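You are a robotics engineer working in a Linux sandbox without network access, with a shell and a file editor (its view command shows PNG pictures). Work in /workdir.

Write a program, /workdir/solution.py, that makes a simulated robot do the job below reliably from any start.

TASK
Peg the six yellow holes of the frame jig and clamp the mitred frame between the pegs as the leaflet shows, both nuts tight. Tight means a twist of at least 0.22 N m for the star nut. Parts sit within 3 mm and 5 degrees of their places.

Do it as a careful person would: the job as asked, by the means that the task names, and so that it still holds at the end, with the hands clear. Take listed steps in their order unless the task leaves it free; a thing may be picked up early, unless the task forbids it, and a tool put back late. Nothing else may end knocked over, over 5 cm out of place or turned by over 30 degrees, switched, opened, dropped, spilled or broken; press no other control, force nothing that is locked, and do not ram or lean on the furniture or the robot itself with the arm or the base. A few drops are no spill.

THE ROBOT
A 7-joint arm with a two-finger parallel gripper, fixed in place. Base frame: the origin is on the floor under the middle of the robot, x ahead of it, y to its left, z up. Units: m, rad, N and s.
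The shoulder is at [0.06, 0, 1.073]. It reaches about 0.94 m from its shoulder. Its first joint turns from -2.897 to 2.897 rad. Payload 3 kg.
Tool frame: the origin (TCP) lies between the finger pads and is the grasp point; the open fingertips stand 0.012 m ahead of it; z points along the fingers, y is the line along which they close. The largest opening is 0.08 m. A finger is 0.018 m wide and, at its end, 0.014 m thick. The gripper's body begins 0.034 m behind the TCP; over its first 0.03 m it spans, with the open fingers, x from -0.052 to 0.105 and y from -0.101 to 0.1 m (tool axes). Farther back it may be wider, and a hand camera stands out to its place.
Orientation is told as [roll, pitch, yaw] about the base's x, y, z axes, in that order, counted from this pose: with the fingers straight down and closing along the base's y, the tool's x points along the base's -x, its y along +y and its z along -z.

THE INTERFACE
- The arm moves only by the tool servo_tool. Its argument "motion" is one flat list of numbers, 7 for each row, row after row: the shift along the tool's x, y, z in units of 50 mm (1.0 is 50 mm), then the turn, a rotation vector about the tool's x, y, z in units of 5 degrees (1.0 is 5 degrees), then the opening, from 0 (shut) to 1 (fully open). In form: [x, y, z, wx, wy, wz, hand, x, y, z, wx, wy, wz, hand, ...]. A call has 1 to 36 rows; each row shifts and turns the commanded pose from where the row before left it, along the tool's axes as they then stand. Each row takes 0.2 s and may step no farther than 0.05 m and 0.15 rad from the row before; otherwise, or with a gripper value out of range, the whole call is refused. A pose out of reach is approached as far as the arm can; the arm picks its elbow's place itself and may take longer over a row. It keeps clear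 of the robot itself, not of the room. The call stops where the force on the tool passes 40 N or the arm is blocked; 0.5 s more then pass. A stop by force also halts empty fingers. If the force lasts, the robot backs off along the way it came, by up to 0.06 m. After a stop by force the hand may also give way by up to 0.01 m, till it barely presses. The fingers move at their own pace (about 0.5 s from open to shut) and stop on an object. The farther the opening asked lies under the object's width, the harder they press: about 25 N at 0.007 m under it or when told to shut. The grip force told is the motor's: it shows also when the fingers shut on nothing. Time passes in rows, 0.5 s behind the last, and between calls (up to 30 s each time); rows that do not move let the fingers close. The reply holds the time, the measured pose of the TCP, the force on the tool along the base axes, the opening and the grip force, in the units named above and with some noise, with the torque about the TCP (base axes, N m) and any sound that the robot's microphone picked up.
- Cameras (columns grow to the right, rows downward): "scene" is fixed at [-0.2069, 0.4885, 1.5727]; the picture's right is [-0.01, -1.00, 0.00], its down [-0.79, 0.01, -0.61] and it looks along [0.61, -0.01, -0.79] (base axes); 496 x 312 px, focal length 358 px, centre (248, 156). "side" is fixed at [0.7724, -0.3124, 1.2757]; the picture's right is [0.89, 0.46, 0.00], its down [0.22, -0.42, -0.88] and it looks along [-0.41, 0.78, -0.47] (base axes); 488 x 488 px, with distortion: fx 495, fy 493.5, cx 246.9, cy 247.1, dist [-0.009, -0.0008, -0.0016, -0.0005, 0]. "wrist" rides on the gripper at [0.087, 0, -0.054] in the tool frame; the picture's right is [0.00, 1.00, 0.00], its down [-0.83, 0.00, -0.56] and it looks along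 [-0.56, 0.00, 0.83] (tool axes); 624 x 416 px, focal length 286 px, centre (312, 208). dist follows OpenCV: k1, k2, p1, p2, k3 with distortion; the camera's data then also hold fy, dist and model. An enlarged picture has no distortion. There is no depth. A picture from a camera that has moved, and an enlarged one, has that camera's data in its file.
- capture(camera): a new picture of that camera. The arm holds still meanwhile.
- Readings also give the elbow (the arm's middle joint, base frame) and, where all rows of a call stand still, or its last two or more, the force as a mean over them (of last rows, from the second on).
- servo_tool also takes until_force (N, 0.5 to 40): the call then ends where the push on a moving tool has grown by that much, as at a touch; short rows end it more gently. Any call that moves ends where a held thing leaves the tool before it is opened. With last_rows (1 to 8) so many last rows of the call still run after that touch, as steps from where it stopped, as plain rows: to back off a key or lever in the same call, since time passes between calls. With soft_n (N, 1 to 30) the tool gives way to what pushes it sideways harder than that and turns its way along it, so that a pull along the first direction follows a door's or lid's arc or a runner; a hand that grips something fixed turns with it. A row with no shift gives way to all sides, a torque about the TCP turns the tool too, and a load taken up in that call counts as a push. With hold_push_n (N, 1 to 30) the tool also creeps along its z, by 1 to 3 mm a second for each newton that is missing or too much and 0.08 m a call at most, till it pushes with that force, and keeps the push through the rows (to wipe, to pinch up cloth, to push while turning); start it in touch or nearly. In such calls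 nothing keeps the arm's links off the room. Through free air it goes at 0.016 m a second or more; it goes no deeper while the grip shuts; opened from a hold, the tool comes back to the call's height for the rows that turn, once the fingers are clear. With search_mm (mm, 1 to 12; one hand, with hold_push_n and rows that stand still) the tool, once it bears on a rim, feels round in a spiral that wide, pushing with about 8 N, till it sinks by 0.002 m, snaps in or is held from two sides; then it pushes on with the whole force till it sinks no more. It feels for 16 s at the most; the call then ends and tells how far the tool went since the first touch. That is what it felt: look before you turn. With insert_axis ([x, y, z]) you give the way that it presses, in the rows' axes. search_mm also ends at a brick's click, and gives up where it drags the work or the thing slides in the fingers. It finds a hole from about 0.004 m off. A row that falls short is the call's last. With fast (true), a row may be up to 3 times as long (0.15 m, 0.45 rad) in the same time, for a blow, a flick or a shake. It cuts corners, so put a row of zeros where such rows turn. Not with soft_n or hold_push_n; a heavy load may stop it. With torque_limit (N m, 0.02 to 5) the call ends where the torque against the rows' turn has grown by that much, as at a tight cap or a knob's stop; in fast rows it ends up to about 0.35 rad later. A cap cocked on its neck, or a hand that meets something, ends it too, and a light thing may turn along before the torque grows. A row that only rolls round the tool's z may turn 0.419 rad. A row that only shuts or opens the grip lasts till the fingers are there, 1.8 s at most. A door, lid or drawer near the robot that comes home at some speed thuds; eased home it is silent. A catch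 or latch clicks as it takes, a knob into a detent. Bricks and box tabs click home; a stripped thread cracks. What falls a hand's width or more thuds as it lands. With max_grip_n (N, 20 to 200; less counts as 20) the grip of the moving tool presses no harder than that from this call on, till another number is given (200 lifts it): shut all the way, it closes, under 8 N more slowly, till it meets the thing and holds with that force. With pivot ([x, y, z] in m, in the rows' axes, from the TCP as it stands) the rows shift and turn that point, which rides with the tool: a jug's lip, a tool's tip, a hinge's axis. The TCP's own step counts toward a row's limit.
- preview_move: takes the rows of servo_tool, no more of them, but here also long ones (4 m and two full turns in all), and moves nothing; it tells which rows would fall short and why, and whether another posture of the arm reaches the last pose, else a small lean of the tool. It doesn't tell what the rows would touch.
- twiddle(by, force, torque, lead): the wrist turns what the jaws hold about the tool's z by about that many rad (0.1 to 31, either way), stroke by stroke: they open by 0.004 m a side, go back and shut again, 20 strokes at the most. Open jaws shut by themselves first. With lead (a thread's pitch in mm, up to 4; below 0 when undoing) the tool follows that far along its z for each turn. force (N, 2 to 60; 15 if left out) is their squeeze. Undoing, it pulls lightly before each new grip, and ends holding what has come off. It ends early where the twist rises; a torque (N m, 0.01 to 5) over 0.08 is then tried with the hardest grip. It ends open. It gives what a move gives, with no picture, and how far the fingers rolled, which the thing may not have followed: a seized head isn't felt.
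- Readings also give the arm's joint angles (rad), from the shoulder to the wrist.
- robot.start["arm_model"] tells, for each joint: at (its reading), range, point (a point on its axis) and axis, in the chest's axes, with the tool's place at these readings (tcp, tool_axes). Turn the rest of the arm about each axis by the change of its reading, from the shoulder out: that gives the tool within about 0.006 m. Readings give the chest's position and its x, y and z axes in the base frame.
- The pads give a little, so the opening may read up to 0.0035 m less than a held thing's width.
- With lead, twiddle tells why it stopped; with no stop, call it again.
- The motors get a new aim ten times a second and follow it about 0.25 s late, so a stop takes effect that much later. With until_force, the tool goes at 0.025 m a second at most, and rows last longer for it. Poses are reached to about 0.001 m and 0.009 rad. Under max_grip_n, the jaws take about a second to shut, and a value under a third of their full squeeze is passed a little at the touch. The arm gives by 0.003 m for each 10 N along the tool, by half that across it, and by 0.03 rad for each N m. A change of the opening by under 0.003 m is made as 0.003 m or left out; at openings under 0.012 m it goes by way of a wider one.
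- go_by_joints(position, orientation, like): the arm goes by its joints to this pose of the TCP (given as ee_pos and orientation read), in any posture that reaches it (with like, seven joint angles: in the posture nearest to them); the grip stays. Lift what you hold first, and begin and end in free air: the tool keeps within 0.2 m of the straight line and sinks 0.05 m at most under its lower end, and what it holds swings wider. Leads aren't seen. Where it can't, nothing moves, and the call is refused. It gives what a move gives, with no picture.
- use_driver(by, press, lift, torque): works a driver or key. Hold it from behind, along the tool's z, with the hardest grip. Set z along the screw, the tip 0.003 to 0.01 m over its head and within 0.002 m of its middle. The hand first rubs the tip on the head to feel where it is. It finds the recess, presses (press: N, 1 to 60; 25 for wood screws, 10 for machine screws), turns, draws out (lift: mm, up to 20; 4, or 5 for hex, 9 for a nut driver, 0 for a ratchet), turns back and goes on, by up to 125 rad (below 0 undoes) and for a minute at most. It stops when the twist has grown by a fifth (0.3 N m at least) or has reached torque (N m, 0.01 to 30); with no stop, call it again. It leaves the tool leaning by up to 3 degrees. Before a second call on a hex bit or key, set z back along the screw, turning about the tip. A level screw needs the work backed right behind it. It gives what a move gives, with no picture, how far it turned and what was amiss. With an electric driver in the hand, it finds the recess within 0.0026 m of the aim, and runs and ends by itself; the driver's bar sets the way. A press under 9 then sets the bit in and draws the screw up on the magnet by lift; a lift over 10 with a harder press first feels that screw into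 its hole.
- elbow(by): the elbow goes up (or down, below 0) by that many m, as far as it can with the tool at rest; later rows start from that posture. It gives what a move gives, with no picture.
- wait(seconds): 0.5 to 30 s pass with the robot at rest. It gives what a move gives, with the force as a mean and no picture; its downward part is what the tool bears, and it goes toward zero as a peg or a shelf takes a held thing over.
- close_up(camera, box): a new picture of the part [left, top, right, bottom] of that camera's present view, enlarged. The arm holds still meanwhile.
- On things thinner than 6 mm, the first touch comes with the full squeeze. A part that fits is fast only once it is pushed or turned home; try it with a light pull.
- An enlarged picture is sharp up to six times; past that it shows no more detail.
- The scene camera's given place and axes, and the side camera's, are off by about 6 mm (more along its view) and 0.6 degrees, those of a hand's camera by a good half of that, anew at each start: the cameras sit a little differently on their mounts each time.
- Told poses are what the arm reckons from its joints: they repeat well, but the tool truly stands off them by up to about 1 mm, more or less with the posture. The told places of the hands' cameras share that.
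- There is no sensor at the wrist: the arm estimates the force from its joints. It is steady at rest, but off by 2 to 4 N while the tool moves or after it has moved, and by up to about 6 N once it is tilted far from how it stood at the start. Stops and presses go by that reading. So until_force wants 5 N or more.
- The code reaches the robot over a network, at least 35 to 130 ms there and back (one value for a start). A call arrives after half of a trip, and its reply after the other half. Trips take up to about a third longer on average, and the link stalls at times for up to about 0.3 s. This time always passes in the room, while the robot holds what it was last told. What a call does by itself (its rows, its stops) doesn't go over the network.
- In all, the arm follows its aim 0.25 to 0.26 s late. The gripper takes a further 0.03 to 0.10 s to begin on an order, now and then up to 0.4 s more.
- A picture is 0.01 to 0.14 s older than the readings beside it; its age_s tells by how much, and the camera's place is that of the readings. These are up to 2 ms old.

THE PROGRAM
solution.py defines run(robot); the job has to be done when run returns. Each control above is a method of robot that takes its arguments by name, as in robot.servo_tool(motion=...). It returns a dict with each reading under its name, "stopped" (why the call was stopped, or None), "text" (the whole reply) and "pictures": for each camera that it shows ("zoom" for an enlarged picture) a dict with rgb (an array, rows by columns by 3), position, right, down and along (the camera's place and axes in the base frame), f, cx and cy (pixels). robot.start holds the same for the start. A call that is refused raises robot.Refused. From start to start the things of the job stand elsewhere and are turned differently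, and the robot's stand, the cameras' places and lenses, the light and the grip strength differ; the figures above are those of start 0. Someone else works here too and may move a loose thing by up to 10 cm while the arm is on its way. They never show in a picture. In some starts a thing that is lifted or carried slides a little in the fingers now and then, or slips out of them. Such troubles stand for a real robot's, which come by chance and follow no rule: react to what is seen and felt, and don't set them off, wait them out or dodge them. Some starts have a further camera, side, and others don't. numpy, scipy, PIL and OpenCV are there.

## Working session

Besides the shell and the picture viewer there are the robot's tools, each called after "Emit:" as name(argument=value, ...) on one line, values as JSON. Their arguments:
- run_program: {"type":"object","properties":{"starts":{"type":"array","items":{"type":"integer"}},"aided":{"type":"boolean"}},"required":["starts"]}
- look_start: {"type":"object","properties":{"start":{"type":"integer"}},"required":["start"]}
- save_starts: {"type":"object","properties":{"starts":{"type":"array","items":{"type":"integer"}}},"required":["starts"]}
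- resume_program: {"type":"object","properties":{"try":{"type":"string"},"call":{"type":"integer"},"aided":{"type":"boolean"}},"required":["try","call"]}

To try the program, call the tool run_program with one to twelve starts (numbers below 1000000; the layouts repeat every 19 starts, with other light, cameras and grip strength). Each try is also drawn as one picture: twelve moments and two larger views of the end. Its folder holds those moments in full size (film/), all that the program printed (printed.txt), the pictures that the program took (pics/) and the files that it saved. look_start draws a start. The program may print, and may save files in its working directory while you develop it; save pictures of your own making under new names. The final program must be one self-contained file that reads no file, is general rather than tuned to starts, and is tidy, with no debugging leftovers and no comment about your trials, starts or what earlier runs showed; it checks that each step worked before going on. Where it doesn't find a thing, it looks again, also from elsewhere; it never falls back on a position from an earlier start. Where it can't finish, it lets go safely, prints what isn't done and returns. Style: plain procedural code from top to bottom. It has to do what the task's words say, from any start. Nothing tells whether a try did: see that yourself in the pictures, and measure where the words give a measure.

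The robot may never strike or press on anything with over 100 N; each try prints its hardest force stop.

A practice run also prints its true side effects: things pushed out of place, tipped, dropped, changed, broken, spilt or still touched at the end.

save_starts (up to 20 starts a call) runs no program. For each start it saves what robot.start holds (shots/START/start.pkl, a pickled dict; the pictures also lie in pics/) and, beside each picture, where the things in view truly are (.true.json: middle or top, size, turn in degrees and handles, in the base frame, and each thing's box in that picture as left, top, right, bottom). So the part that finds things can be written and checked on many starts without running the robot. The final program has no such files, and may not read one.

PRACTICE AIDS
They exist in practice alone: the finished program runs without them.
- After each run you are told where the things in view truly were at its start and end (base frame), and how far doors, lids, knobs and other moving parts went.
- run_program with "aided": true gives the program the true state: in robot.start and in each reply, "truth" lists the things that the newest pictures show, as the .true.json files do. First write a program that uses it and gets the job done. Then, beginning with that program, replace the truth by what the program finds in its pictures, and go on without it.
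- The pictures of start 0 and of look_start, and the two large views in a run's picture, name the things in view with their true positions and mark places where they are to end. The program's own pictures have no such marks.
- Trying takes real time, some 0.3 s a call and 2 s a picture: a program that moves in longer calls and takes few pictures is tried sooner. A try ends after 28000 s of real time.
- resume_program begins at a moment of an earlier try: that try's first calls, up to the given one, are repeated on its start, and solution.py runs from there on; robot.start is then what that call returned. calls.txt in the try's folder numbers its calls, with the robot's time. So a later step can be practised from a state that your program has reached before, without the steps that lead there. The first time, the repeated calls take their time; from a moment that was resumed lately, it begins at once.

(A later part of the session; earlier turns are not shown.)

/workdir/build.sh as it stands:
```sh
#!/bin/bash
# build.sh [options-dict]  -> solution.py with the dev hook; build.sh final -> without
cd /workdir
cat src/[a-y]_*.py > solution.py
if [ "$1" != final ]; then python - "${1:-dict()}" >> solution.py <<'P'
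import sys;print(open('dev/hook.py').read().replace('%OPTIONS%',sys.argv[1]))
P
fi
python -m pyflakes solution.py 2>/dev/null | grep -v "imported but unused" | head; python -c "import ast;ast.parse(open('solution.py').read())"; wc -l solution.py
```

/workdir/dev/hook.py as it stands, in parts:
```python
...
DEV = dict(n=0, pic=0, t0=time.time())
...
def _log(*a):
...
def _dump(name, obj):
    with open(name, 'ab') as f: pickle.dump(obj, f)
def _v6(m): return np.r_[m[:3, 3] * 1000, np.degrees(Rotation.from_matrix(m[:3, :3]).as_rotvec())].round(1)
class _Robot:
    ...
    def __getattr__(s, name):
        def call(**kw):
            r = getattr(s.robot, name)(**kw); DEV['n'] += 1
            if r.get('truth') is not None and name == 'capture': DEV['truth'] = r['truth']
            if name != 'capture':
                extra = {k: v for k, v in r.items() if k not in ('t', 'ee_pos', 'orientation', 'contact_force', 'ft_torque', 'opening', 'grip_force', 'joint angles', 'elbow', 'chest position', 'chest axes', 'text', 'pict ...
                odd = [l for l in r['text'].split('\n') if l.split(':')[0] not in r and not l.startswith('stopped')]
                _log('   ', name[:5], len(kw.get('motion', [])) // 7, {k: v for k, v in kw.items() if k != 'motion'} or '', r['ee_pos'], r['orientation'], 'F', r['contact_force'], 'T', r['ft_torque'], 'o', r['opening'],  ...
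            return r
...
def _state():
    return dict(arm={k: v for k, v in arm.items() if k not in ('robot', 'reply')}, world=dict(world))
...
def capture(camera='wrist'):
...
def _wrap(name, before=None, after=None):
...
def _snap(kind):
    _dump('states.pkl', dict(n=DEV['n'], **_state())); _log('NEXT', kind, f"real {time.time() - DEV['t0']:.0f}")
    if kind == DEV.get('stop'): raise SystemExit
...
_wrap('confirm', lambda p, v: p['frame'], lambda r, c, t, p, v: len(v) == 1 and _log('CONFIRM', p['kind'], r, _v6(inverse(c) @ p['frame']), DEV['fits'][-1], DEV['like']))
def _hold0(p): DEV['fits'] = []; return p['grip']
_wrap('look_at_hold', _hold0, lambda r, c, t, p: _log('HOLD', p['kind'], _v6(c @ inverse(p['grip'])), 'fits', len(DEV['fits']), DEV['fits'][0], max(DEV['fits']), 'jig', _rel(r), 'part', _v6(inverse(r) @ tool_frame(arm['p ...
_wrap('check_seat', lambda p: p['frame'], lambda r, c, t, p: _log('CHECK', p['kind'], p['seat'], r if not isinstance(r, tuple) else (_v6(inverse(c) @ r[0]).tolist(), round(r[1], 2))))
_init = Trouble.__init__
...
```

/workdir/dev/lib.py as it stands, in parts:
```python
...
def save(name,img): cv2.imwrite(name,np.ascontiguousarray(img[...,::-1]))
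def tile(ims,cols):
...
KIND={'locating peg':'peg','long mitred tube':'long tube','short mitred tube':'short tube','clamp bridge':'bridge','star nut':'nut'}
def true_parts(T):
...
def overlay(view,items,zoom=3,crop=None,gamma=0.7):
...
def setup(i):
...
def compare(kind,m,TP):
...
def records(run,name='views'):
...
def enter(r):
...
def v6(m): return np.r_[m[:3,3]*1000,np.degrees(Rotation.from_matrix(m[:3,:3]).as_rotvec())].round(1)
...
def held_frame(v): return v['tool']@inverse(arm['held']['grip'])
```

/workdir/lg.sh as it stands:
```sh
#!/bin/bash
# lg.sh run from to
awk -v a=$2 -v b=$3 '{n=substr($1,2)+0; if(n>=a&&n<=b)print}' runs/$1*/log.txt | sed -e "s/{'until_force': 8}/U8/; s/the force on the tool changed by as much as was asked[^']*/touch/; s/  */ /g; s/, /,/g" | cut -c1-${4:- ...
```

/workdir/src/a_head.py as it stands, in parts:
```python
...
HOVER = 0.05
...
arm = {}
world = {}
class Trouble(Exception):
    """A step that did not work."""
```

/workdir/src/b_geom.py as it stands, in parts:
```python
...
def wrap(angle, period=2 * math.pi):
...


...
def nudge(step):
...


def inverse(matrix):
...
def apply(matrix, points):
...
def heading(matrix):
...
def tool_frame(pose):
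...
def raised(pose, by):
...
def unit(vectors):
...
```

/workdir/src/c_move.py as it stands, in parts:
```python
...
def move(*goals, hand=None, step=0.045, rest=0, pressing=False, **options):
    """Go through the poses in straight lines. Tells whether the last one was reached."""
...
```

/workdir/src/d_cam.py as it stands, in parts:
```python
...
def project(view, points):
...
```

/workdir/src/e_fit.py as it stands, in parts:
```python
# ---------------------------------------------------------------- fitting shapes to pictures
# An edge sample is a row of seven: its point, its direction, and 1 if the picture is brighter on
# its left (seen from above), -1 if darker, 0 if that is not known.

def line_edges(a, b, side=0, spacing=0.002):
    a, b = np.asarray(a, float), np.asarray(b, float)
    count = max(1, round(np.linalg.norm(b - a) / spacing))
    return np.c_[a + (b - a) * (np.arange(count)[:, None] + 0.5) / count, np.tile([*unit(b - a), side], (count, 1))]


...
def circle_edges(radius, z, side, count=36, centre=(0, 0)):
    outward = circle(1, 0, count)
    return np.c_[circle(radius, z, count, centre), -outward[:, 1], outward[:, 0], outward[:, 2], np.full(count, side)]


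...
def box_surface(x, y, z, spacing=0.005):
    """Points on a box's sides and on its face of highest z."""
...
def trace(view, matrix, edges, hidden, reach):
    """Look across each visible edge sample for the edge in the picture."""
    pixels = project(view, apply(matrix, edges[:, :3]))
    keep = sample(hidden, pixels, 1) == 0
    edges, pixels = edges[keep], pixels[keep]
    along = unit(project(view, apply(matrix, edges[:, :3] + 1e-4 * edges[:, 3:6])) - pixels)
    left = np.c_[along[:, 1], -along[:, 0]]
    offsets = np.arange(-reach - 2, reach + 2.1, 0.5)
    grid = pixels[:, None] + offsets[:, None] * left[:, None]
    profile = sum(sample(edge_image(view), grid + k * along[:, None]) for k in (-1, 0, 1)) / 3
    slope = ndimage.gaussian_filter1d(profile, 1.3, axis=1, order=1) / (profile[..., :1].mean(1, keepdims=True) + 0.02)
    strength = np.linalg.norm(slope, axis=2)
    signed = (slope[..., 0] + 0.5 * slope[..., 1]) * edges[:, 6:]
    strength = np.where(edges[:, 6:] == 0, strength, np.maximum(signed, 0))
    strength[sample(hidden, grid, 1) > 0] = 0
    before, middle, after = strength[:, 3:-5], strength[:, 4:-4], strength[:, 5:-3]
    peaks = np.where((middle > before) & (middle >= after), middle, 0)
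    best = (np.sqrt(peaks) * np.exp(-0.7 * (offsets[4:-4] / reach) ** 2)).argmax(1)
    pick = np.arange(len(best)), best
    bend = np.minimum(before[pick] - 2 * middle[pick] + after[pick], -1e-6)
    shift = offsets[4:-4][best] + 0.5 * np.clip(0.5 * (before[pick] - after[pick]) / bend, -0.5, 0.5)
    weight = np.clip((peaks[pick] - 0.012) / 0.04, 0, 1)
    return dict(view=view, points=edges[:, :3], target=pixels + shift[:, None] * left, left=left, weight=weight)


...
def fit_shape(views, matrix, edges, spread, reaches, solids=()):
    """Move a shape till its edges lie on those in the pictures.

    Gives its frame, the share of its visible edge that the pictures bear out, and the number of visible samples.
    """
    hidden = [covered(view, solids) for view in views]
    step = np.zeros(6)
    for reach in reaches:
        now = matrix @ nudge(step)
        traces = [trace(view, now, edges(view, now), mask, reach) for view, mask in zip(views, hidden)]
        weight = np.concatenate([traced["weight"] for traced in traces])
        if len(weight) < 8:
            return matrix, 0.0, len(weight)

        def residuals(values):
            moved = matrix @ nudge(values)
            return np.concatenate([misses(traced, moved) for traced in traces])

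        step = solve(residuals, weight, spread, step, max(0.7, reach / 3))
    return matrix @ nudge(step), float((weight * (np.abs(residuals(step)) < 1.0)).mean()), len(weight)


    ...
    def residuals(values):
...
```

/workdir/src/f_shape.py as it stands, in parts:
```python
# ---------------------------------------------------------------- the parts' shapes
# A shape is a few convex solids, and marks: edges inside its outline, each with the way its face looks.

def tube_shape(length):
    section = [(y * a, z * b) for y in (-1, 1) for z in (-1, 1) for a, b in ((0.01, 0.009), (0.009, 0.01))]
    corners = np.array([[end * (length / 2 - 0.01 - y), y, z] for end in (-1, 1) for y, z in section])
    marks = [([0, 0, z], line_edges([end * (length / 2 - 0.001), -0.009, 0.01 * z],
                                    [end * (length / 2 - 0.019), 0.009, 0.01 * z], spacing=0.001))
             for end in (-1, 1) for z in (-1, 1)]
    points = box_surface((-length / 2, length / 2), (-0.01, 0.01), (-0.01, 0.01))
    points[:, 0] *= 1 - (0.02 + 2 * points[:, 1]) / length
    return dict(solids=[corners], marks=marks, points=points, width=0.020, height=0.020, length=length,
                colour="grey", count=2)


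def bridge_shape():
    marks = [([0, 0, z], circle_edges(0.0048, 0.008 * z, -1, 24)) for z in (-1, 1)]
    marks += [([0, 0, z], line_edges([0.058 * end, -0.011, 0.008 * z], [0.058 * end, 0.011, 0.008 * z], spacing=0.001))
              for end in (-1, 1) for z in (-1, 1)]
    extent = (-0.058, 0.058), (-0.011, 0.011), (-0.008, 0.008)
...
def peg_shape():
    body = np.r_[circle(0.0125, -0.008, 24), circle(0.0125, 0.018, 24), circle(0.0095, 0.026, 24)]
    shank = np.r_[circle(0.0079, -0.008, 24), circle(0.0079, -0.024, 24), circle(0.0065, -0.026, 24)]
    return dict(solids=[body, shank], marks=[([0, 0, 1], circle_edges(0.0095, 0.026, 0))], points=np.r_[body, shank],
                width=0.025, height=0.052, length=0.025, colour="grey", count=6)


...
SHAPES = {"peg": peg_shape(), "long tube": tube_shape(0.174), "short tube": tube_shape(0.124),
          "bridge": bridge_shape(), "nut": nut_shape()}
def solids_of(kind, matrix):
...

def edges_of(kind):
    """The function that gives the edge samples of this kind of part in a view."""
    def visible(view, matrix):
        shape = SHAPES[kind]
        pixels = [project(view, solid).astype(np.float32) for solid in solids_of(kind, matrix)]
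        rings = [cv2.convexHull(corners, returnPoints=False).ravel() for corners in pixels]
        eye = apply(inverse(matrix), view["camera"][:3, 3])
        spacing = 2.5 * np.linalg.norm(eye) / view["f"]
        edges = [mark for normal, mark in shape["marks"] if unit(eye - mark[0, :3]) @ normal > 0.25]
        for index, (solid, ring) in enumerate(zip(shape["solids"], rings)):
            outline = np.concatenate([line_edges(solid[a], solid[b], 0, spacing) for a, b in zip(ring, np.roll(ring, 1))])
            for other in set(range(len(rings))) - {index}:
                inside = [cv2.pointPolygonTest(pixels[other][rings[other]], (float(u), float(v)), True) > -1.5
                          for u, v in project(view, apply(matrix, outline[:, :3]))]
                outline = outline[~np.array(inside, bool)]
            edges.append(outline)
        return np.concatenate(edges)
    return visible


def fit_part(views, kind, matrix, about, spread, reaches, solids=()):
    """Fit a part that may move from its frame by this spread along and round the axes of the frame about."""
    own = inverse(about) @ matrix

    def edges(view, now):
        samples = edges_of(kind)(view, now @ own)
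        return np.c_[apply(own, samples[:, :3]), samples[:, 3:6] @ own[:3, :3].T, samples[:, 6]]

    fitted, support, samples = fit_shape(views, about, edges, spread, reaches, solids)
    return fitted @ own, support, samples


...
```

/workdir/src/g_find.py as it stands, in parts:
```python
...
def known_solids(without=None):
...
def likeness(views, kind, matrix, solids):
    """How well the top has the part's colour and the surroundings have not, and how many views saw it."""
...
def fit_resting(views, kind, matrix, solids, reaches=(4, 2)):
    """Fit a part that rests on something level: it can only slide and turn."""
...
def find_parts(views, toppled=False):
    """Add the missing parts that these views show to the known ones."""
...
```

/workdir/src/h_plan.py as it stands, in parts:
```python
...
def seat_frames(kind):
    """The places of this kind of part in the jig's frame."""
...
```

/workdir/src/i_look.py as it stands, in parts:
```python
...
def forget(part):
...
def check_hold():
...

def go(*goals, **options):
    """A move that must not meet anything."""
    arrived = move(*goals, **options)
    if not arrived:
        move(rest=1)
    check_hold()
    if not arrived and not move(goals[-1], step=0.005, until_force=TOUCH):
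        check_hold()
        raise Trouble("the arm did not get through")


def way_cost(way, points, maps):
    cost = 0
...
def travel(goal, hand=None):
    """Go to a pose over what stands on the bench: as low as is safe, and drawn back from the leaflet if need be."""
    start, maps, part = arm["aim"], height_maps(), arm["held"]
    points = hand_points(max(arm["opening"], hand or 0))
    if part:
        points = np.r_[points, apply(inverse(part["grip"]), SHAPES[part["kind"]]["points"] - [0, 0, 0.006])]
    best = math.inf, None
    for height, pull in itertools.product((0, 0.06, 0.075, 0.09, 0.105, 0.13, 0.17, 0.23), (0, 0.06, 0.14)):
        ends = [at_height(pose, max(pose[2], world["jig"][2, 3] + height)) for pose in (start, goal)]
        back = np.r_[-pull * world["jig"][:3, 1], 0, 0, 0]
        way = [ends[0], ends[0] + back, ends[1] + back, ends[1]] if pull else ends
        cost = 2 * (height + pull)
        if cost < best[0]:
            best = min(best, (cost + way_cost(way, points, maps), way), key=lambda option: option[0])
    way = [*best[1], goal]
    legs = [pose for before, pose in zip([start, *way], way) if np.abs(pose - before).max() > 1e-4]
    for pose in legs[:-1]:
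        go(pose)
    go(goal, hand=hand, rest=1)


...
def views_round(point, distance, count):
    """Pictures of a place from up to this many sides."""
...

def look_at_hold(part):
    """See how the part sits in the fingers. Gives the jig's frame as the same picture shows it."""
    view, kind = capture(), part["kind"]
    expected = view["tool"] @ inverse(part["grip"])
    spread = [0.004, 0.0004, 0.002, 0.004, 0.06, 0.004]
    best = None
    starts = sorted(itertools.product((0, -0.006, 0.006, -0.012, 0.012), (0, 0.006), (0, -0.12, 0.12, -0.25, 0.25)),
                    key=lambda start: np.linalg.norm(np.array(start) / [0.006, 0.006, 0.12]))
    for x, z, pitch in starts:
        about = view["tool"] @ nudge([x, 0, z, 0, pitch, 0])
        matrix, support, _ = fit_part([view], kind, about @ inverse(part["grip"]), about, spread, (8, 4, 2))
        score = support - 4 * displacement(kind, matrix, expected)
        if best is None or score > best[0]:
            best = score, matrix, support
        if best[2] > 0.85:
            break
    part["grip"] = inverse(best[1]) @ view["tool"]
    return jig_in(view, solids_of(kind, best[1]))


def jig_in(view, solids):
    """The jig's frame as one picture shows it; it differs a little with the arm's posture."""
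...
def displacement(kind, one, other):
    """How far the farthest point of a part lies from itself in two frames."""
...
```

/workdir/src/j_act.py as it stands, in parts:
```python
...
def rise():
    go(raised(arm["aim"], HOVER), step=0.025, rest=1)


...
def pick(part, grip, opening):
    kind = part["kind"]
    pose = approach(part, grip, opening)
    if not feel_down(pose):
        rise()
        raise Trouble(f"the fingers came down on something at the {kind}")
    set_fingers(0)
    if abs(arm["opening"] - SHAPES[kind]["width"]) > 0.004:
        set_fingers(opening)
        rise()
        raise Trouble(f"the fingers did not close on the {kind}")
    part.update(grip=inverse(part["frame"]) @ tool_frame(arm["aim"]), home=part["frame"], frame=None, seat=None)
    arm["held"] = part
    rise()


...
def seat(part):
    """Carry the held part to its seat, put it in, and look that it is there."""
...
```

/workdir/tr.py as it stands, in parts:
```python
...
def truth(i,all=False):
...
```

View /workdir/v.png

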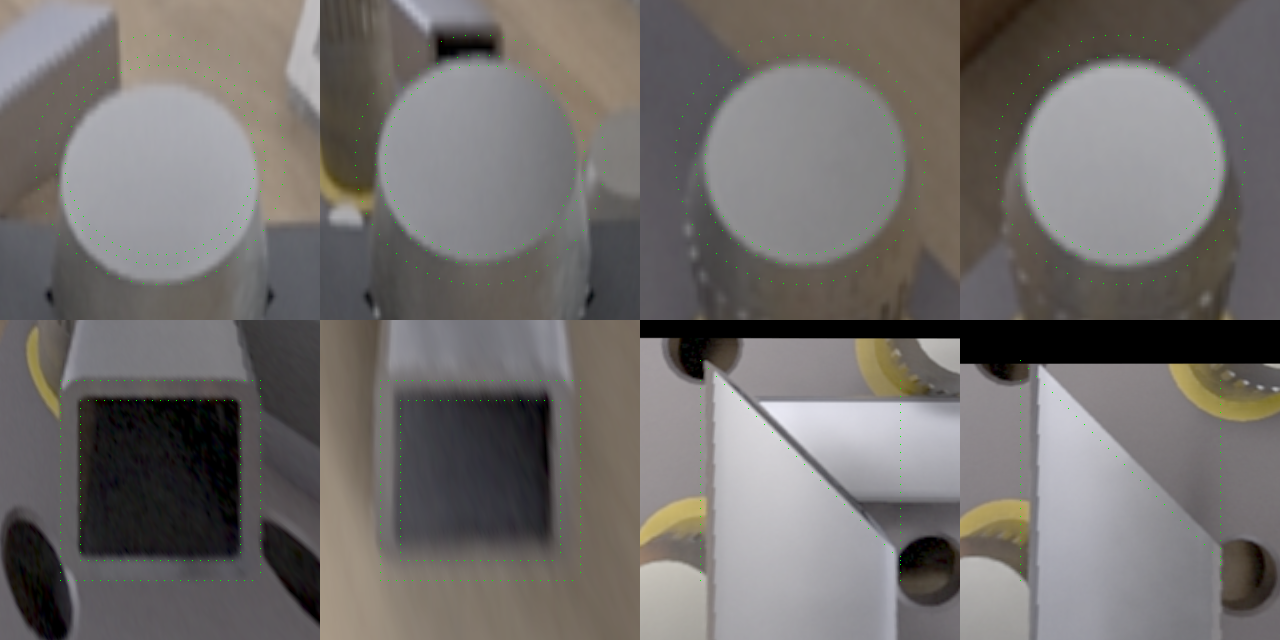

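```bash
cd /workdir && python - <<'E'
def sub(p,a,b,n=1):
    s=open(p).read();assert s.count(a)>=1,(p,a);open(p,'w').write(s.replace(a,b))
sub('src/e_fit.py','''# An edge sample is a row of seven: its point, its direction, and 1 if the picture is brighter on
# its left (seen from above), -1 if darker, 0 if that is not known.''','''# An edge sample is a row of eight: its point, its direction, its side and how much it counts.
# The side is 1 if the picture is brighter on the edge's left, -1 if darker, 0 if that is not known.''')
sub('src/e_fit.py','np.tile([*unit(b - a), side], (count, 1))','np.tile([*unit(b - a), side, 1], (count, 1))')
sub('src/e_fit.py','outward[:, 2], np.full(count, side)]','outward[:, 2], np.tile([side, 1], (count, 1))]')
sub('src/e_fit.py','edges[:, 6:]','edges[:, 6:7]')
sub('src/e_fit.py','''    weight = np.clip((peaks[pick] - 0.012) / 0.04, 0, 1)
    return dict(view=view, points=edges[:, :3], target=pixels + shift[:, None] * left, left=left, weight=weight)''','''    return dict(view=view, points=edges[:, :3], target=pixels + shift[:, None] * left, left=left, count=edges[:, 7].sum(),
                weight=np.clip((peaks[pick] - 0.012) / 0.04, 0, 1) * edges[:, 7])''')
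sub('src/e_fit.py','''    return matrix @ nudge(step), float((weight * (np.abs(residuals(step)) < 1.0)).mean()), len(weight)''','''    count = sum(traced["count"] for traced in traces)
    return matrix @ nudge(step), weight[np.abs(residuals(step)) < 1].sum() / count, count''')
sub('src/f_shape.py','0.0095, 0.026','0.01, 0.026')
sub('src/f_shape.py','''    points = box_surface((-length / 2''','''    for end in (-1, 1):
        hollow = [[end * (length / 2 - 0.01 - y), y, end * z] for y, z in
                  ((-0.008, -0.008), (0.008, -0.008), (0.008, 0.008), (-0.008, 0.008), (-0.008, -0.008))]
        marks += [(np.array([end, 1, 0]) / math.sqrt(2), np.concatenate([line_edges(a, b, -1) for a, b in zip(hollow, hollow[1:])]))]
    points = box_surface((-length / 2''')
sub('src/f_shape.py','''def fit_part(views, kind, matrix, about, spread, reaches, solids=()):
    """Fit a part that may move from its frame by this spread along and round the axes of the frame about."""''','''def fit_part(views, kind, matrix, about, spread, reaches, solids=(), lengthwise=1.0):
    """Fit a part that may move from its frame by this spread along and round the axes of the frame about.

    The edges that run along the part count by the factor lengthwise.
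    """''')
sub('src/f_shape.py','''        return np.c_[apply(own, samples[:, :3]), samples[:, 3:6] @ own[:3, :3].T, samples[:, 6]]''','''        samples[np.abs(samples[:, 3]) > 0.999, 7] = lengthwise
        return np.c_[apply(own, samples[:, :3]), samples[:, 3:6] @ own[:3, :3].T, samples[:, 6:]]''')
sub('src/f_shape.py','''        edges = [mark for normal, mark in shape["marks"] if unit(eye - mark[0, :3]) @ normal > 0.25]
''','''        faces = [(normal, mark) for normal, mark in shape["marks"] if unit(eye - mark[0, :3]) @ normal > 0.2]
        edges = [mark for _, mark in faces]
''')
sub('src/f_shape.py','''            edges.append(outline)
''','''            for normal, mark in faces:
                if normal[2] == 0:
                    outline = outline[np.abs((outline[:, :3] - mark[0, :3]) @ normal) > 1e-4]
            edges.append(outline)
''')
E
cat > dev/u4.py <<'E'
exec(open('dev/lib.py').read())
for run in sys.argv[1:]:
  prior={}
  for r in records(run):
    v=enter(r);p=arm['held']
    if not p or 'look_at_hold' not in r['tag']: continue
    k=p['kind'];key=tuple(p['home'][:3,3]);
    if key in prior: continue
    prior[key]=G=p['grip'];m=v['tool']@inverse(G)
    t=min((t for t in r['truth'] if KIND.get(t['name'])==k),key=lambda t:np.linalg.norm(np.array(t['centre'])-m[:3,3]))
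    T=inverse(v['tool']);out=f"{r['n']:3d} {k[:5]:5s} truth {((apply(T,t['centre'])-apply(T,m[:3,3]))*1000).round(1)} {t['tilt']}"
    for sp,lw in (([0.004,0.0004,0.004,0.004,0.06,0.004],0.01),([0.002,0.0004,0.002,0.004,0.03,0.004],0.002),([0.0004,0.0004,0.0002,0.001,0.001,0.001],0.01)):
        f,s,n=fit_part([v],k,m,v['tool'],sp,(6,3,2),lengthwise=lw if 'tube' in k else 1)
        d=(apply(T,f[:3,3])-apply(T,m[:3,3]))*1000;a=v6(T@f@inverse(m)@v['tool'])[4]
        out+=f" | {d.round(1)} {a:.1f} s{s:.2f} n{n:.0f}"
    print(out)
E
python dev/u4.py 010
```

```text
 24 peg   truth [ 0.8  0.4 -0. ] 0 | [ 0.9 -0.1  0.5] -0.0 s0.89 n127 | [ 0.9 -0.1  0.5] -0.0 s0.90 n127 | [ 0.9 -0.1  0.5] -0.0 s0.89 n127
 41 peg   truth [-0.5 -0.3  0.8] 0 | [-0.3  0.1  0.9] -0.3 s0.88 n121 | [-0.3  0.1  0.9] -0.3 s0.88 n121 | [-0.2  0.1  0.8] -0.0 s0.87 n121
 56 peg   truth [ 0.4 -0.1  0.4] 0 | [0.8 0.  1. ] -0.4 s0.99 n127 | [0.8 0.  1. ] -0.4 s0.99 n127 | [0.9 0.  0.9] -0.0 s0.97 n129
 69 peg   truth [-0.2  0.   0.4] 0 | [-0.2  0.2  0.2] 0.0 s0.91 n118 | [-0.2  0.2  0.2] 0.0 s0.91 n118 | [-0.1  0.2  0.2] -0.0 s0.90 n118
 82 peg   truth [-0.8  0.4  0.1] 0 | [-0.1  0.1  0.6] -0.0 s0.93 n120 | [-0.1  0.1  0.6] -0.0 s0.93 n120 | [-0.   0.1  0.5] -0.0 s0.94 n125
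 97 peg   truth [-0.9  0.2  0.1] 0 | [-0.  -0.3  0.1] -0.2 s0.93 n126 | [-0.  -0.3  0.1] -0.2 s0.93 n126 | [-0.  -0.3  0.1] -0.0 s0.92 n125
116 long  truth [ 0.2  0.2 -2.9] 0 | [ 0.9  0.2 -2.3] 0.6 s0.92 n68 | [ 0.8  0.3 -2.2] 0.5 s0.94 n66 | [-0.3  1.  -0.5] -0.1 s0.73 n82
134 long  truth [-0.7  0.1  0.7] 0 | [ 0.  -0.1  1.7] -0.6 s1.00 n54 | [0.4 0.  0.2] -0.1 s1.00 n51 | [ 0.3 -0.3  0. ] -0.0 s0.98 n54
155 short truth [ 1.6 -0.6 -0.6] 0 | [-0.   0.1  4. ] -3.3 s0.91 n161 | [-0.1  0.2  4. ] -3.2 s0.92 n160 | [ 0.9 -0.9  0.5] 0.0 s0.67 n167
179 short truth [ 0.1 -0.2 -0.6] 0 | [ 1.  -0.1 -1.2] 0.4 s0.89 n110 | [ 1.  -0.1 -1.2] 0.4 s0.89 n109 | [-0.2  0.  -0.3] -0.0 s0.77 n111
224 short truth [-0.7 -0.2 -0.2] 0 | [-1.6 -0.2  3.5] -4.8 s0.82 n163 | [-1.7 -0.2  3.4] -4.7 s0.82 n161 | [-0.5  0.3  0. ] -0.0 s0.77 n165
248 bridg truth [-0.7 -0.1 -0.3] 0 | [-0.5  0.4 -0.1] -0.3 s0.96 n212 | [-0.5  0.4 -0.1] -0.3 s0.96 n212 | [-0.5  0.4 -0.1] -0.1 s0.97 n213
264 bridg truth [ 1.2 -0.8 -0.3] 0 | [ 0.8 -0.4  0. ] -0.2 s0.99 n229 | [ 0.8 -0.4  0. ] -0.2 s1.00 n229 | [ 0.8 -0.4  0.2] -0.0 s0.99 n260
278 nut   truth [-0.6  0.   0.8] 1 | [-1.4 -0.4  1. ] -0.2 s0.96 n94 | [-1.4 -0.4  1. ] -0.2 s0.96 n94 | [-0.8 -0.4  0.6] 0.0 s0.88 n91
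293 nut   truth [-0.3 -0.   1.3] 0 | [-0.9  0.3  1.1] -0.5 s0.96 n91 | [-0.9  0.3  1. ] -0.4 s0.96 n92 | [-0.3  0.3  0.7] 0.0 s0.87 n92
```

```bash
cd /workdir && cat > dev/u5.py <<'E'
exec(open('dev/lib.py').read())
R={r['n']:r for r in records('010')};ims=[]
for n in (155,224,116):
    v=enter(R[n]);p=arm['held'];k=p['kind'];m=held_frame(v)
    f,s,c=fit_part([v],k,m,v['tool'],[0.002,0.0004,0.002,0.004,0.03,0.004],(6,3,2),lengthwise=0.002)
    L=SHAPES[k]['length']/2-0.01
    for e in (1,-1):
        u=project(v,apply(m,[[e*L,0,0.008]]))[0];h=50
        for x in (m,f): ims.append(overlay(v,[(k,x)],3,(u[0],u[1],h)))
save('v.png',tile(ims,4))
E
python dev/u5.py
```

```text
(no output)
```

View /workdir/v.png

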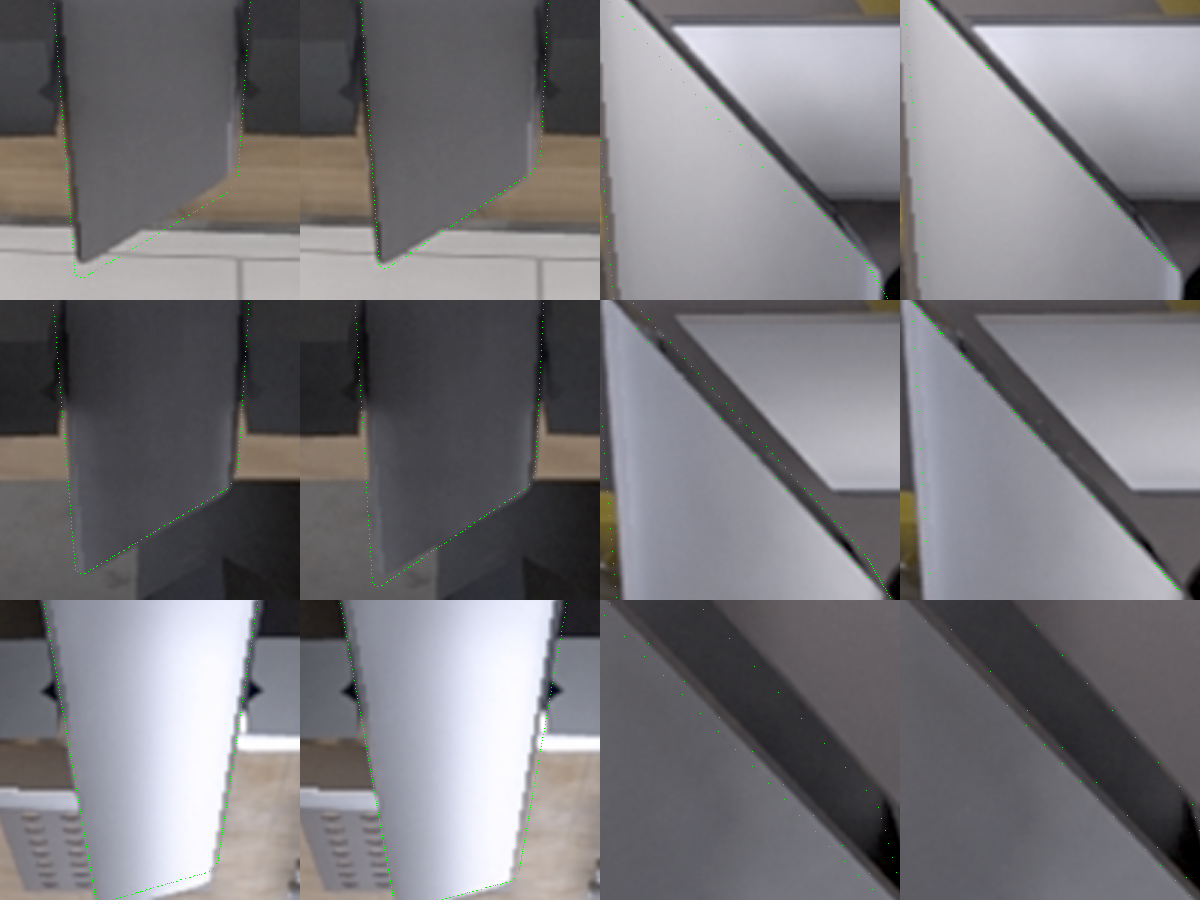

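```bash
cd /workdir && cat > dev/ed.py <<'E'
def sub(p,a,b):
    p='/workdir/src/'+p;s=open(p).read();assert s.count(a)>=1,(p,a);open(p,'w').write(s.replace(a,b))
def func(p,name,new):
    """replace top-level function name in file p by new text ('' deletes)"""
    import re
    p='/workdir/src/'+p;s=open(p).read()
    m=re.search(r'^def '+name+r'\(.*?(?=\n\n\n|\n*\Z)',s,re.S|re.M);assert m,name
    s=s[:m.start()]+new.strip('\n')+s[m.end():] if new else s[:m.start()].rstrip('\n')+s[m.end():]
    open(p,'w').write(s)
E
python - <<'E'
exec(open('dev/ed.py').read())
sub('f_shape.py','''        faces = [(normal, mark) for normal, mark in shape["marks"] if unit(eye - mark[0, :3]) @ normal > 0.2]
        edges = [mark for _, mark in faces]
''','''        edges = [mark for normal, mark in shape["marks"] if unit(eye - mark[0, :3]) @ normal > 0.25]
''')
sub('f_shape.py','''            for normal, mark in faces:
                if normal[2] == 0:
''','''            for normal, mark in shape["marks"]:
                if normal[2] == 0 and (eye - mark[0, :3]) @ normal > 0:
''')
E
python dev/u4.py 010 | grep -v "peg\|brid\|nut"; cat > dev/u6.py <<'E'
exec(open('dev/lib.py').read())
for run in sys.argv[1:]:
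  for r in records(run):
    v=enter(r)
    if r['tag'][-1] not in('approach','check_seat'): continue
    if not r['truth']: continue
    p=min((p for p in world['parts'] if p['frame'] is not None),key=lambda p:np.linalg.norm((p['frame'][:3,3]-v['tool'][:3,3])[:2]));k=p['kind']
    if k=='peg': continue
    sol=known_solids(p)[2*(p['seat'] is not None):]
    f,s,n=fit_resting([v],k,p['frame'],sol,(8,4,2))
    print(r['n'],r['tag'][-1],k,compare(k,p['frame'],true_parts(r['truth'])).round(1),compare(k,f,true_parts(r['truth'])).round(1),round(s,2),n,np.round(likeness([v],k,f,sol),2))
E
python dev/u6.py 010
```

```text
116 long  truth [ 0.2  0.2 -2.9] 0 | [ 0.2 -0.1 -0.3] -0.9 s0.93 n34 | [ 0.2 -0.1 -0.4] -0.8 s0.94 n32 | [0.5 0.  0.1] 0.0 s0.62 n44
134 long  truth [-0.7  0.1  0.7] 0 | [ 0.  -0.1  1.7] -0.6 s1.00 n54 | [0.4 0.  0.2] -0.1 s1.00 n51 | [ 0.3 -0.3  0. ] -0.0 s0.98 n54
155 short truth [ 1.6 -0.6 -0.6] 0 | [0.7 0.2 1.6] -0.4 s0.90 n83 | [1.  0.1 1.3] -0.2 s0.91 n82 | [ 1.5 -0.4  0.5] 0.0 s0.87 n85
179 short truth [ 0.1 -0.2 -0.6] 0 | [ 1.  -0.1 -1.2] 0.4 s0.91 n85 | [ 1.  -0.1 -1.2] 0.4 s0.92 n84 | [-0.2  0.  -0.3] -0.0 s0.75 n86
224 short truth [-0.7 -0.2 -0.2] 0 | [-0.6  0.4  0.2] -0.2 s0.92 n83 | [-0.5  0.4  0. ] -0.1 s0.93 n82 | [-0.3  0.3 -0.1] -0.0 s0.92 n83
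108 approach long tube [ 0.1  0.1 -0.4  0.1] [-0.6 -0.2 -1.2  0.4] 0.55 326.0 [0.69 1.  ]
123 check_seat long tube [-0.8 -0.2  0.1 -0.1] [ 0.1  0.2  0.1 -0.9] 0.51 250.0 [-0.82  1.  ]
126 approach long tube [-0.2 -0.6  0.2  0.3] [ 0.2 -0.  -0.3  0.1] 0.77 345.0 [0.99 1.  ]
145 check_seat long tube [ 0.4 -0.2 -0.3  0.1] [-1.   0.  -0.   1.2] 0.55 282.0 [-0.95  1.  ]
147 approach short tube [ 0.3 -0.1 -0.2  0.5] [ 1.5  0.7 -0.6 -0.7] 0.55 250.0 [0.98 1.  ]
167 check_seat short tube [ 0.4 -0.6  0.1  0.1] [-0.1 -0.1 -0.1 -1.4] 0.52 135.0 [-0.92  1.  ]
171 approach short tube [ 0.4 -0.3  0.2 -0.2] [0.9 0.  0.1 0. ] 0.74 269.0 [1.   0.95]
216 approach short tube [-0.   0.2 -0.2  0.1] [ 0.5  0.9 -0.7 -0.8] 0.57 252.0 [0.91 1.  ]
236 check_seat short tube [ 0.1  1.3 -0.4  0.2] [ 0.9  0.5 -0.5  0.1] 0.63 137.0 [-0.93  1.  ]
240 approach bridge [-0.4  0.4 -0.6  0.2] [-0.2  0.4 -0.7  0.3] 0.99 318.0 [0.69 1.  ]
253 check_seat bridge [ 0.   0.4  0.  -0. ] [ 0.3  0.4 -0.4  0.1] 1.0 240.0 [-0.23  1.  ]
257 approach bridge [ 0.5  0.1 -0.1  0.2] [ 0.9  0.1 -0.7  0.2] 0.99 322.0 [1. 1.]
269 check_seat bridge [ 0.2 -0.5 -0.5  0. ] [ 0.3 -0.5 -0.6  0.4] 1.0 242.0 [-0.75  1.  ]
271 approach nut [ 0.4  0.4  0.  -2.8] [ 0.2  0.2  0.1 -0.7] 0.93 118.0 [0.99 1.  ]
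285 check_seat bridge [ 0.   0.4  0.  -0. ] [ 0.1  0.1 -0.2  0.1] 1.0 141.0 [-0.99  0.84]
287 approach nut [ 0.3 -0.3  0.1  0.3] [ 0.8 -0.7  0.2 -1.6] 0.79 126.0 [0.99 1.  ]
300 check_seat bridge [ 0.2 -0.5 -0.5  0. ] [ 0.6 -0.7 -0.7  0.3] 1.0 151.0 [-0.55  0.84]
```

```bash
cd /workdir && ./lg.sh 010 107 114 | sed 's/{"joints.*//' ; python - <<'E'
exec(open('dev/ed.py').read())
sub('f_shape.py','''# A shape is a few convex solids, and marks: edges inside its outline, each with the way its face looks.
''','''# A shape is a few convex solids, and marks: edges on its faces, each with the way that its face looks.
# A tube is known by its marks alone, the other parts by their outline too.

def polygon_edges(corners, side=0):
    return np.concatenate([line_edges(a, b, side) for a, b in zip(corners, np.roll(corners, -1, 0))])

''')
func('f_shape.py','tube_shape','''
def tube_shape(length):
    def corner(end, y, z):
        return [end * (length / 2 - 0.01 - y), y, z]

    ring = (-1, -1), (1, -1), (1, 1), (-1, 1)
    marks = []
    for sign in (-1, 1):
        marks += [([0, 0, sign], polygon_edges([corner(end, 0.0095 * y, 0.0098 * sign) for end, y in ring])),
                  ([0, sign, 0], polygon_edges([corner(end, 0.0098 * sign, 0.0095 * z) for end, z in ring])),
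                  ([0.7 * sign, 0.7, 0], polygon_edges([corner(sign, 0.008 * y, 0.008 * z * sign) for y, z in ring], -1))]
    points = box_surface((-length / 2, length / 2), (-0.01, 0.01), (-0.01, 0.01))
    points[:, 0] *= 1 - (0.02 + 2 * points[:, 1]) / length
    return dict(solids=[np.array([corner(end, 0.01 * y, 0.01 * z) for end in (-1, 1) for y, z in ring])], marks=marks,
                points=points, width=0.020, height=0.020, length=length, colour="grey", count=2)
''')
func('f_shape.py','edges_of','''
def edges_of(kind):
    """The function that gives the edge samples of this kind of part in a view."""
    def visible(view, matrix):
        shape = SHAPES[kind]
        eye = apply(inverse(matrix), view["camera"][:3, 3])
        edges = [mark for normal, mark in shape["marks"] if unit(eye - mark[:, :3].mean(0)) @ normal > 0.25]
        if "tube" in kind and edges:
            return np.concatenate(edges)
        pixels = [project(view, solid).astype(np.float32) for solid in solids_of(kind, matrix)]
        rings = [cv2.convexHull(corners, returnPoints=False).ravel() for corners in pixels]
        spacing = 2.5 * np.linalg.norm(eye) / view["f"]
        for index, (solid, ring) in enumerate(zip(shape["solids"], rings)):
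            outline = np.concatenate([line_edges(solid[a], solid[b], 0, spacing) for a, b in zip(ring, np.roll(ring, 1))])
            for other in set(range(len(rings))) - {index}:
                inside = [cv2.pointPolygonTest(pixels[other][rings[other]], (float(u), float(v)), True) > -1.5
                          for u, v in project(view, apply(matrix, outline[:, :3]))]
                outline = outline[~np.array(inside, bool)]
            edges.append(outline)
        return np.concatenate(edges)
    return visible
''')
E
python dev/u4.py 010 | grep -v "peg\|brid\|nut"; python dev/u6.py 010 | grep tube; cat dev/t7.py; python dev/t7.py 0 1 2 3 4 5 6 7 8 9
```

```text
[107 t158] servo 3 [0.4601,0.6841,0.8051] [0.003,-0.12,2.328] F [0.5,0.2,-0.1] T [0.05,0.01,-0.09] o 0.0357 
[108 t159] CONFIRM long tube True [ 0.3 0.6 -0.8 -0. 0. 0.3] 0.56 [0.69 1. ]
[109 t159] servo 1 [0.4589,0.6846,0.7956] [0.002,-0.12,2.328] F [1.0,-0.4,0.5] T [0.01,0.21,-0.05] o 0.0357 
[110 t160] servo 8 U8 [0.4595,0.6841,0.7554] [0.003,-0.12,2.328] F [0.6,0.2,-1.4] T [-0.02,0.14,-0.11] o 0.0357 
[111 t162] servo 1 [0.4595,0.6837,0.7545] [-0.002,-0.126,2.328] F [0.2,-0.6,-0.8] T [-0.02,0.19,-0.02] o 0.0197 
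[112 t163] servo 4 [0.4591,0.6835,0.8039] [0.0,-0.121,2.328] F [1.4,-0.7,-1.8] T [-0.09,0.22,-0.15] o 0.0197 
[113 t164] servo 2 [0.4593,0.6832,0.8542] [0.002,-0.121,2.328] F [0.1,1.1,-3.7] T [-0.25,-0.05,-0.06] o 0.0197 
[114 t165] servo 5 [0.4988,0.4859,0.8535] [-0.001,-0.119,2.358] F [0.0,0.6,-1.4] T [-0.12,0.11,0.03] o 0.0197 
116 long  truth [ 0.2  0.2 -2.9] 0 | [ 0.5 -0.1 -1.2] -0.5 s0.99 n16 | [ 0.1  0.  -0.6] -0.8 s0.99 n15 | [0.3 0.2 0.1] 0.0 s0.64 n21
134 long  truth [-0.7  0.1  0.7] 0 | [ 0.4 -0.1  0. ] 0.1 s0.99 n13 | [ 0.5 -0.   0. ] 0.0 s1.00 n12 | [ 0.3 -0.3  0. ] -0.0 s0.99 n13
155 short truth [ 1.6 -0.6 -0.6] 0 | [ 1.  -0.   1.2] -0.6 s0.92 n27 | [ 1.2 -0.   0.8] -0.1 s0.92 n25 | [0.8 0.4 0.1] 0.0 s0.60 n26
179 short truth [ 0.1 -0.2 -0.6] 0 | [ 1.3 -0.2 -1.6] 0.5 s0.92 n59 | [ 1.3 -0.2 -1.6] 0.5 s0.92 n59 | [-0.3  0.  -0.4] -0.0 s0.65 n60
224 short truth [-0.7 -0.2 -0.2] 0 | [-0.2  0.1 -0.3] -0.2 s0.93 n26 | [-0.1  0.1 -0.4] -0.2 s0.93 n25 | [-0.3  0.3 -0.2] -0.0 s0.95 n26
108 approach long tube [ 0.1  0.1 -0.4  0.1] [ 0.  -0.2 -0.6  0.4] 0.51 172.0 [0.68 1.  ]
123 check_seat long tube [-0.8 -0.2  0.1 -0.1] [ 0.8 -0.4  0.1 -0.2] 0.68 132.0 [-0.82  1.  ]
126 approach long tube [-0.2 -0.6  0.2  0.3] [-0.8 -0.3 -0.2  0.6] 0.85 180.0 [1. 1.]
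145 check_seat long tube [ 0.4 -0.2 -0.3  0.1] [-0.5 -0.2 -0.2  0.8] 0.59 152.0 [-0.94  1.  ]
147 approach short tube [ 0.3 -0.1 -0.2  0.5] [ 1.1  0.4 -0.5 -0.1] 0.73 130.0 [0.99 1.  ]
167 check_seat short tube [ 0.4 -0.6  0.1  0.1] [ 0.1 -0.3  0.1 -1.2] 0.81 79.0 [-0.92  1.  ]
171 approach short tube [ 0.4 -0.3  0.2 -0.2] [ 0.4  0.1 -0.1 -0.3] 0.79 168.0 [1.   0.95]
216 approach short tube [-0.   0.2 -0.2  0.1] [-0.   0.9 -0.8 -0.1] 0.9 130.0 [0.92 1.  ]
236 check_seat short tube [ 0.1  1.3 -0.4  0.2] [ 0.6  0.9 -0.6  0. ] 0.77 81.0 [-0.94  1.  ]
exec(open('dev/lib.py').read())
for i in map(int,sys.argv[1:]):
    views=setup(i);t=time.time();find_parts(views);TP=true_parts(truth(i%19))
    E=[compare(p['kind'],p['frame'],TP) for p in world['parts']]
    print(i,len(E),'t',round(time.time()-t,1),'worst',np.abs(E).max(0).round(1),end=' ')
    for kind in SHAPES:
        good=[];bad=[]
        for k,m,sc,su,seen in world['dbg']:
            if k==kind:
                e=compare(k,m,TP);(good if np.abs(e[:2]).max()<4 and abs(e[3])<8 else bad).append((round(sc,2),round(su,2)))
        print('|',kind[:2],'good',np.min(good,0) if good else None,'bad',max(bad,key=sum) if bad else None,end=' ')
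    print()
0 14 t 3.9 worst [0.5 0.6 0.6 3.1] Traceback (most recent call last):
  File "/workdir/dev/t7.py", line 8, in <module>
    for k,m,sc,su,seen in world['dbg']:
                          ~~~~~^^^^^^^
KeyError: 'dbg'
```

```bash
cd /workdir && python - <<'E'
exec(open('dev/ed.py').read())
func('i_look.py','go','''
def go(*goals, **options):
    """A move that must not meet anything."""
    arrived = move(*goals, **options)
    if not arrived and not arm["reply"]["stopped"] and np.linalg.norm((arm["pose"] - goals[-1])[:3]) < 0.02:
        arrived = move(goals[-1], rest=1)
    if not arrived:
        move(rest=2)
    check_hold()
    if not arrived:
        raise Trouble("the arm did not get through")
''')
sub('i_look.py','''    legs = [pose for before, pose in zip([start, *way], way) if np.abs(pose - before).max() > 1e-4]
    for pose in legs[:-1]:
        go(pose)
    go(goal, hand=hand, rest=1)
''','''    corners = [pose for before, pose in zip([start, *way], way) if np.abs(pose - before).max() > 1e-4] or [goal]
    go(*np.repeat(corners, 2, axis=0), hand=hand)
''')
func('i_look.py','look_at_hold','''
def look_at_hold(part):
    """See how the part sits in the fingers. Gives the jig's frame as the same picture shows it."""
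    view, kind = capture(), part["kind"]

    def fit(start, spread):
        about = view["tool"] @ nudge(start)
        return fit_part([view], kind, about @ inverse(part["grip"]), about, spread, (7, 4, 2),
                        lengthwise=0.005 if "tube" in kind else 1)[:2]

    expected = view["tool"] @ inverse(part["grip"])
    matrix, support = fit(np.zeros(6), [0.0015, 0.0004, 0.0007, 0.003, 0.01, 0.003])
    if support < 0.8:
        support += 0.08
        for x, z, pitch in itertools.product((0, -0.006, 0.006, -0.012, 0.012), (0, 0.006), (0, -0.12, 0.12, -0.25, 0.25)):
            slid, borne_out = fit([x, 0, z, 0, pitch, 0], [0.003, 0.0004, 0.003, 0.003, 0.05, 0.003])
            if borne_out - 4 * displacement(kind, slid, expected) > support:
                matrix, support = slid, borne_out - 4 * displacement(kind, slid, expected)
    part["grip"] = inverse(matrix) @ view["tool"]
    return jig_in(view, solids_of(kind, matrix))
''')
sub('f_shape.py','''polygon_edges([corner(sign, 0.008 * y, 0.008 * z * sign) for y, z in ring], -1))]''','''polygon_edges([corner(sign, 0.008 * y, 0.008 * z * sign) for y, z in ring], -1)[::2])]''')
sub('j_act.py','''    part.update(grip=inverse(part["frame"]) @ tool_frame(arm["aim"]), home=part["frame"], frame=None, seat=None)
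''','''    off = inverse(part["frame"] @ grip) @ tool_frame(arm["pose"])
    part.update(grip=grip @ nudge([off[0, 3], 0, off[2, 3], 0, off[0, 2], 0]), home=part["frame"], frame=None, seat=None)
''')
sub('j_act.py','''    go(raised(arm["aim"], HOVER), step=0.025, rest=1)''','''    go(raised(arm["aim"], HOVER), step=0.025)''')
func('j_act.py','check_seat','''
def sits_right(part, views):
    """Tells whether the views show the part in its seat."""
    kind, solids = part["kind"], known_solids(part)[2:]
    matrix, support, _ = fit_resting(views, kind, part["frame"], solids, (6, 3, 2))
    off = inverse(jig_in(views[0], []) @ seat_frames(kind)[part["seat"]]) @ matrix
    straight = kind in ("peg", "nut") or abs(wrap(heading(off), math.pi)) < 0.06
    return support > 0.45 and np.linalg.norm(off[:2, 3]) < 0.0027 and straight


def check_seat(part):
    if not (sits_right(part, [capture()]) or any(sits_right(part, [view]) for view in views_round(part["frame"][:3, 3], 0.2, 3))):
        forget(part)
        raise Trouble(f"the {part['kind']} is not in its place")
''')
s=open('dev/hook.py').read()
s=s.replace("""_wrap('check_seat', lambda p: p['frame'], lambda r, c, t, p: _log('CHECK', p['kind'], p['seat'], r if not isinstance(r, tuple) else (_v6(inverse(c) @ r[0]).tolist(), round(r[1], 2))))""","""_wrap('fit_resting', None, lambda r, c, t, *a, **k: DEV.update(rest=r))
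_wrap('sits_right', None, lambda r, c, t, p, v: _log('CHECK', p['kind'], p['seat'], r, _v6(inverse(p['frame']) @ DEV['rest'][0]), round(DEV['rest'][1], 2), _true(p['kind'], p['frame'])))""")
s=s.replace("""def _hold0(p)""","""_NAME = {'peg': 'locating peg', 'long tube': 'long mitred tube', 'short tube': 'short mitred tube', 'bridge': 'clamp bridge', 'nut': 'star nut'}
def _true(kind, m, axes=np.eye(4)):
    ts = [t for t in DEV.get('truth') or [] if t['name'] == _NAME[kind]]
    if not ts: return ''
    t = min(ts, key=lambda t: np.linalg.norm(t['centre'] - m[:3, 3]))
    return f"true {(axes[:3, :3].T @ (t['centre'] - m[:3, 3]) * 1000).round(1)} tilt {t['tilt']}"
def _hold0(p)""")
s=s.replace("""'part', _v6(inverse(r) @ tool_frame(arm['pose']) @ inverse(p['grip'])), f'{t:.1f}s'))""","""'part', _v6(inverse(r) @ tool_frame(arm['pose']) @ inverse(p['grip'])), _true(p['kind'], tool_frame(arm['pose']) @ inverse(p['grip']), tool_frame(arm['pose']) @ inverse(p['grip']))))""")
s=s.replace("""'truth', 'mean force') and v""","""'truth', 'mean force') and not k.startswith(('joints allow', 'stopped in')) and v""")
s=s.replace("""{k: v for k, v in kw.items() if k != 'motion'}""","""{k: v for k, v in kw.items() if k not in ('motion', 'insert_axis')}""")
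s=s.replace("""def _v6(m): return np.r_[m[:3, 3] * 1000, np.degrees(Rotation.from_matrix(m[:3, :3]).as_rotvec())].round(1)""","""def _v6(m): return '(' + ' '.join(f'{x + 0:g}' for x in np.r_[m[:3, 3] * 1000, np.degrees(Rotation.from_matrix(m[:3, :3]).as_rotvec())].round(1)) + ')'""")
s=s.replace("""_dump('states.pkl', dict(n=DEV['n'], **_state())); _log('NEXT'""","""_dump('states.pkl', dict(n=DEV['n'], **_state())); _log('NEXT'""")
open('dev/hook.py','w').write(s)
E
cat > dev/t7.py <<'E'
exec(open('dev/lib.py').read())
for i in map(int,sys.argv[1:]):
    views=setup(i);t=time.time();find_parts(views);TP=true_parts(truth(i%19))
    E=[compare(p['kind'],p['frame'],TP) for p in world['parts']]
    print(i,len(E),'t',round(time.time()-t,1),'worst',np.abs(E).max(0).round(1))
E
python dev/t7.py 1 2 3 4 5 6 7 8 9; ./build.sh "dict(stop='nut')"
```

```text
1 14 t 3.4 worst [0.9 1.7 0.9 1.3]
2 14 t 3.4 worst [1.9 2.7 1.6 3.5]
3 14 t 3.5 worst [2.4 2.  1.8 0.9]
4 14 t 3.5 worst [1.5 1.2 1.1 0.9]
5 14 t 3.5 worst [1.1 1.  0.5 1.3]
6 14 t 3.7 worst [0.7 0.8 1.  3.9]
7 14 t 3.7 worst [1.4 1.  1.  4.9]
8 14 t 3.4 worst [0.8 0.9 0.7 3. ]
9 14 t 3.4 worst [1.6 1.1 0.7 2.1]
1516 solution.py
```

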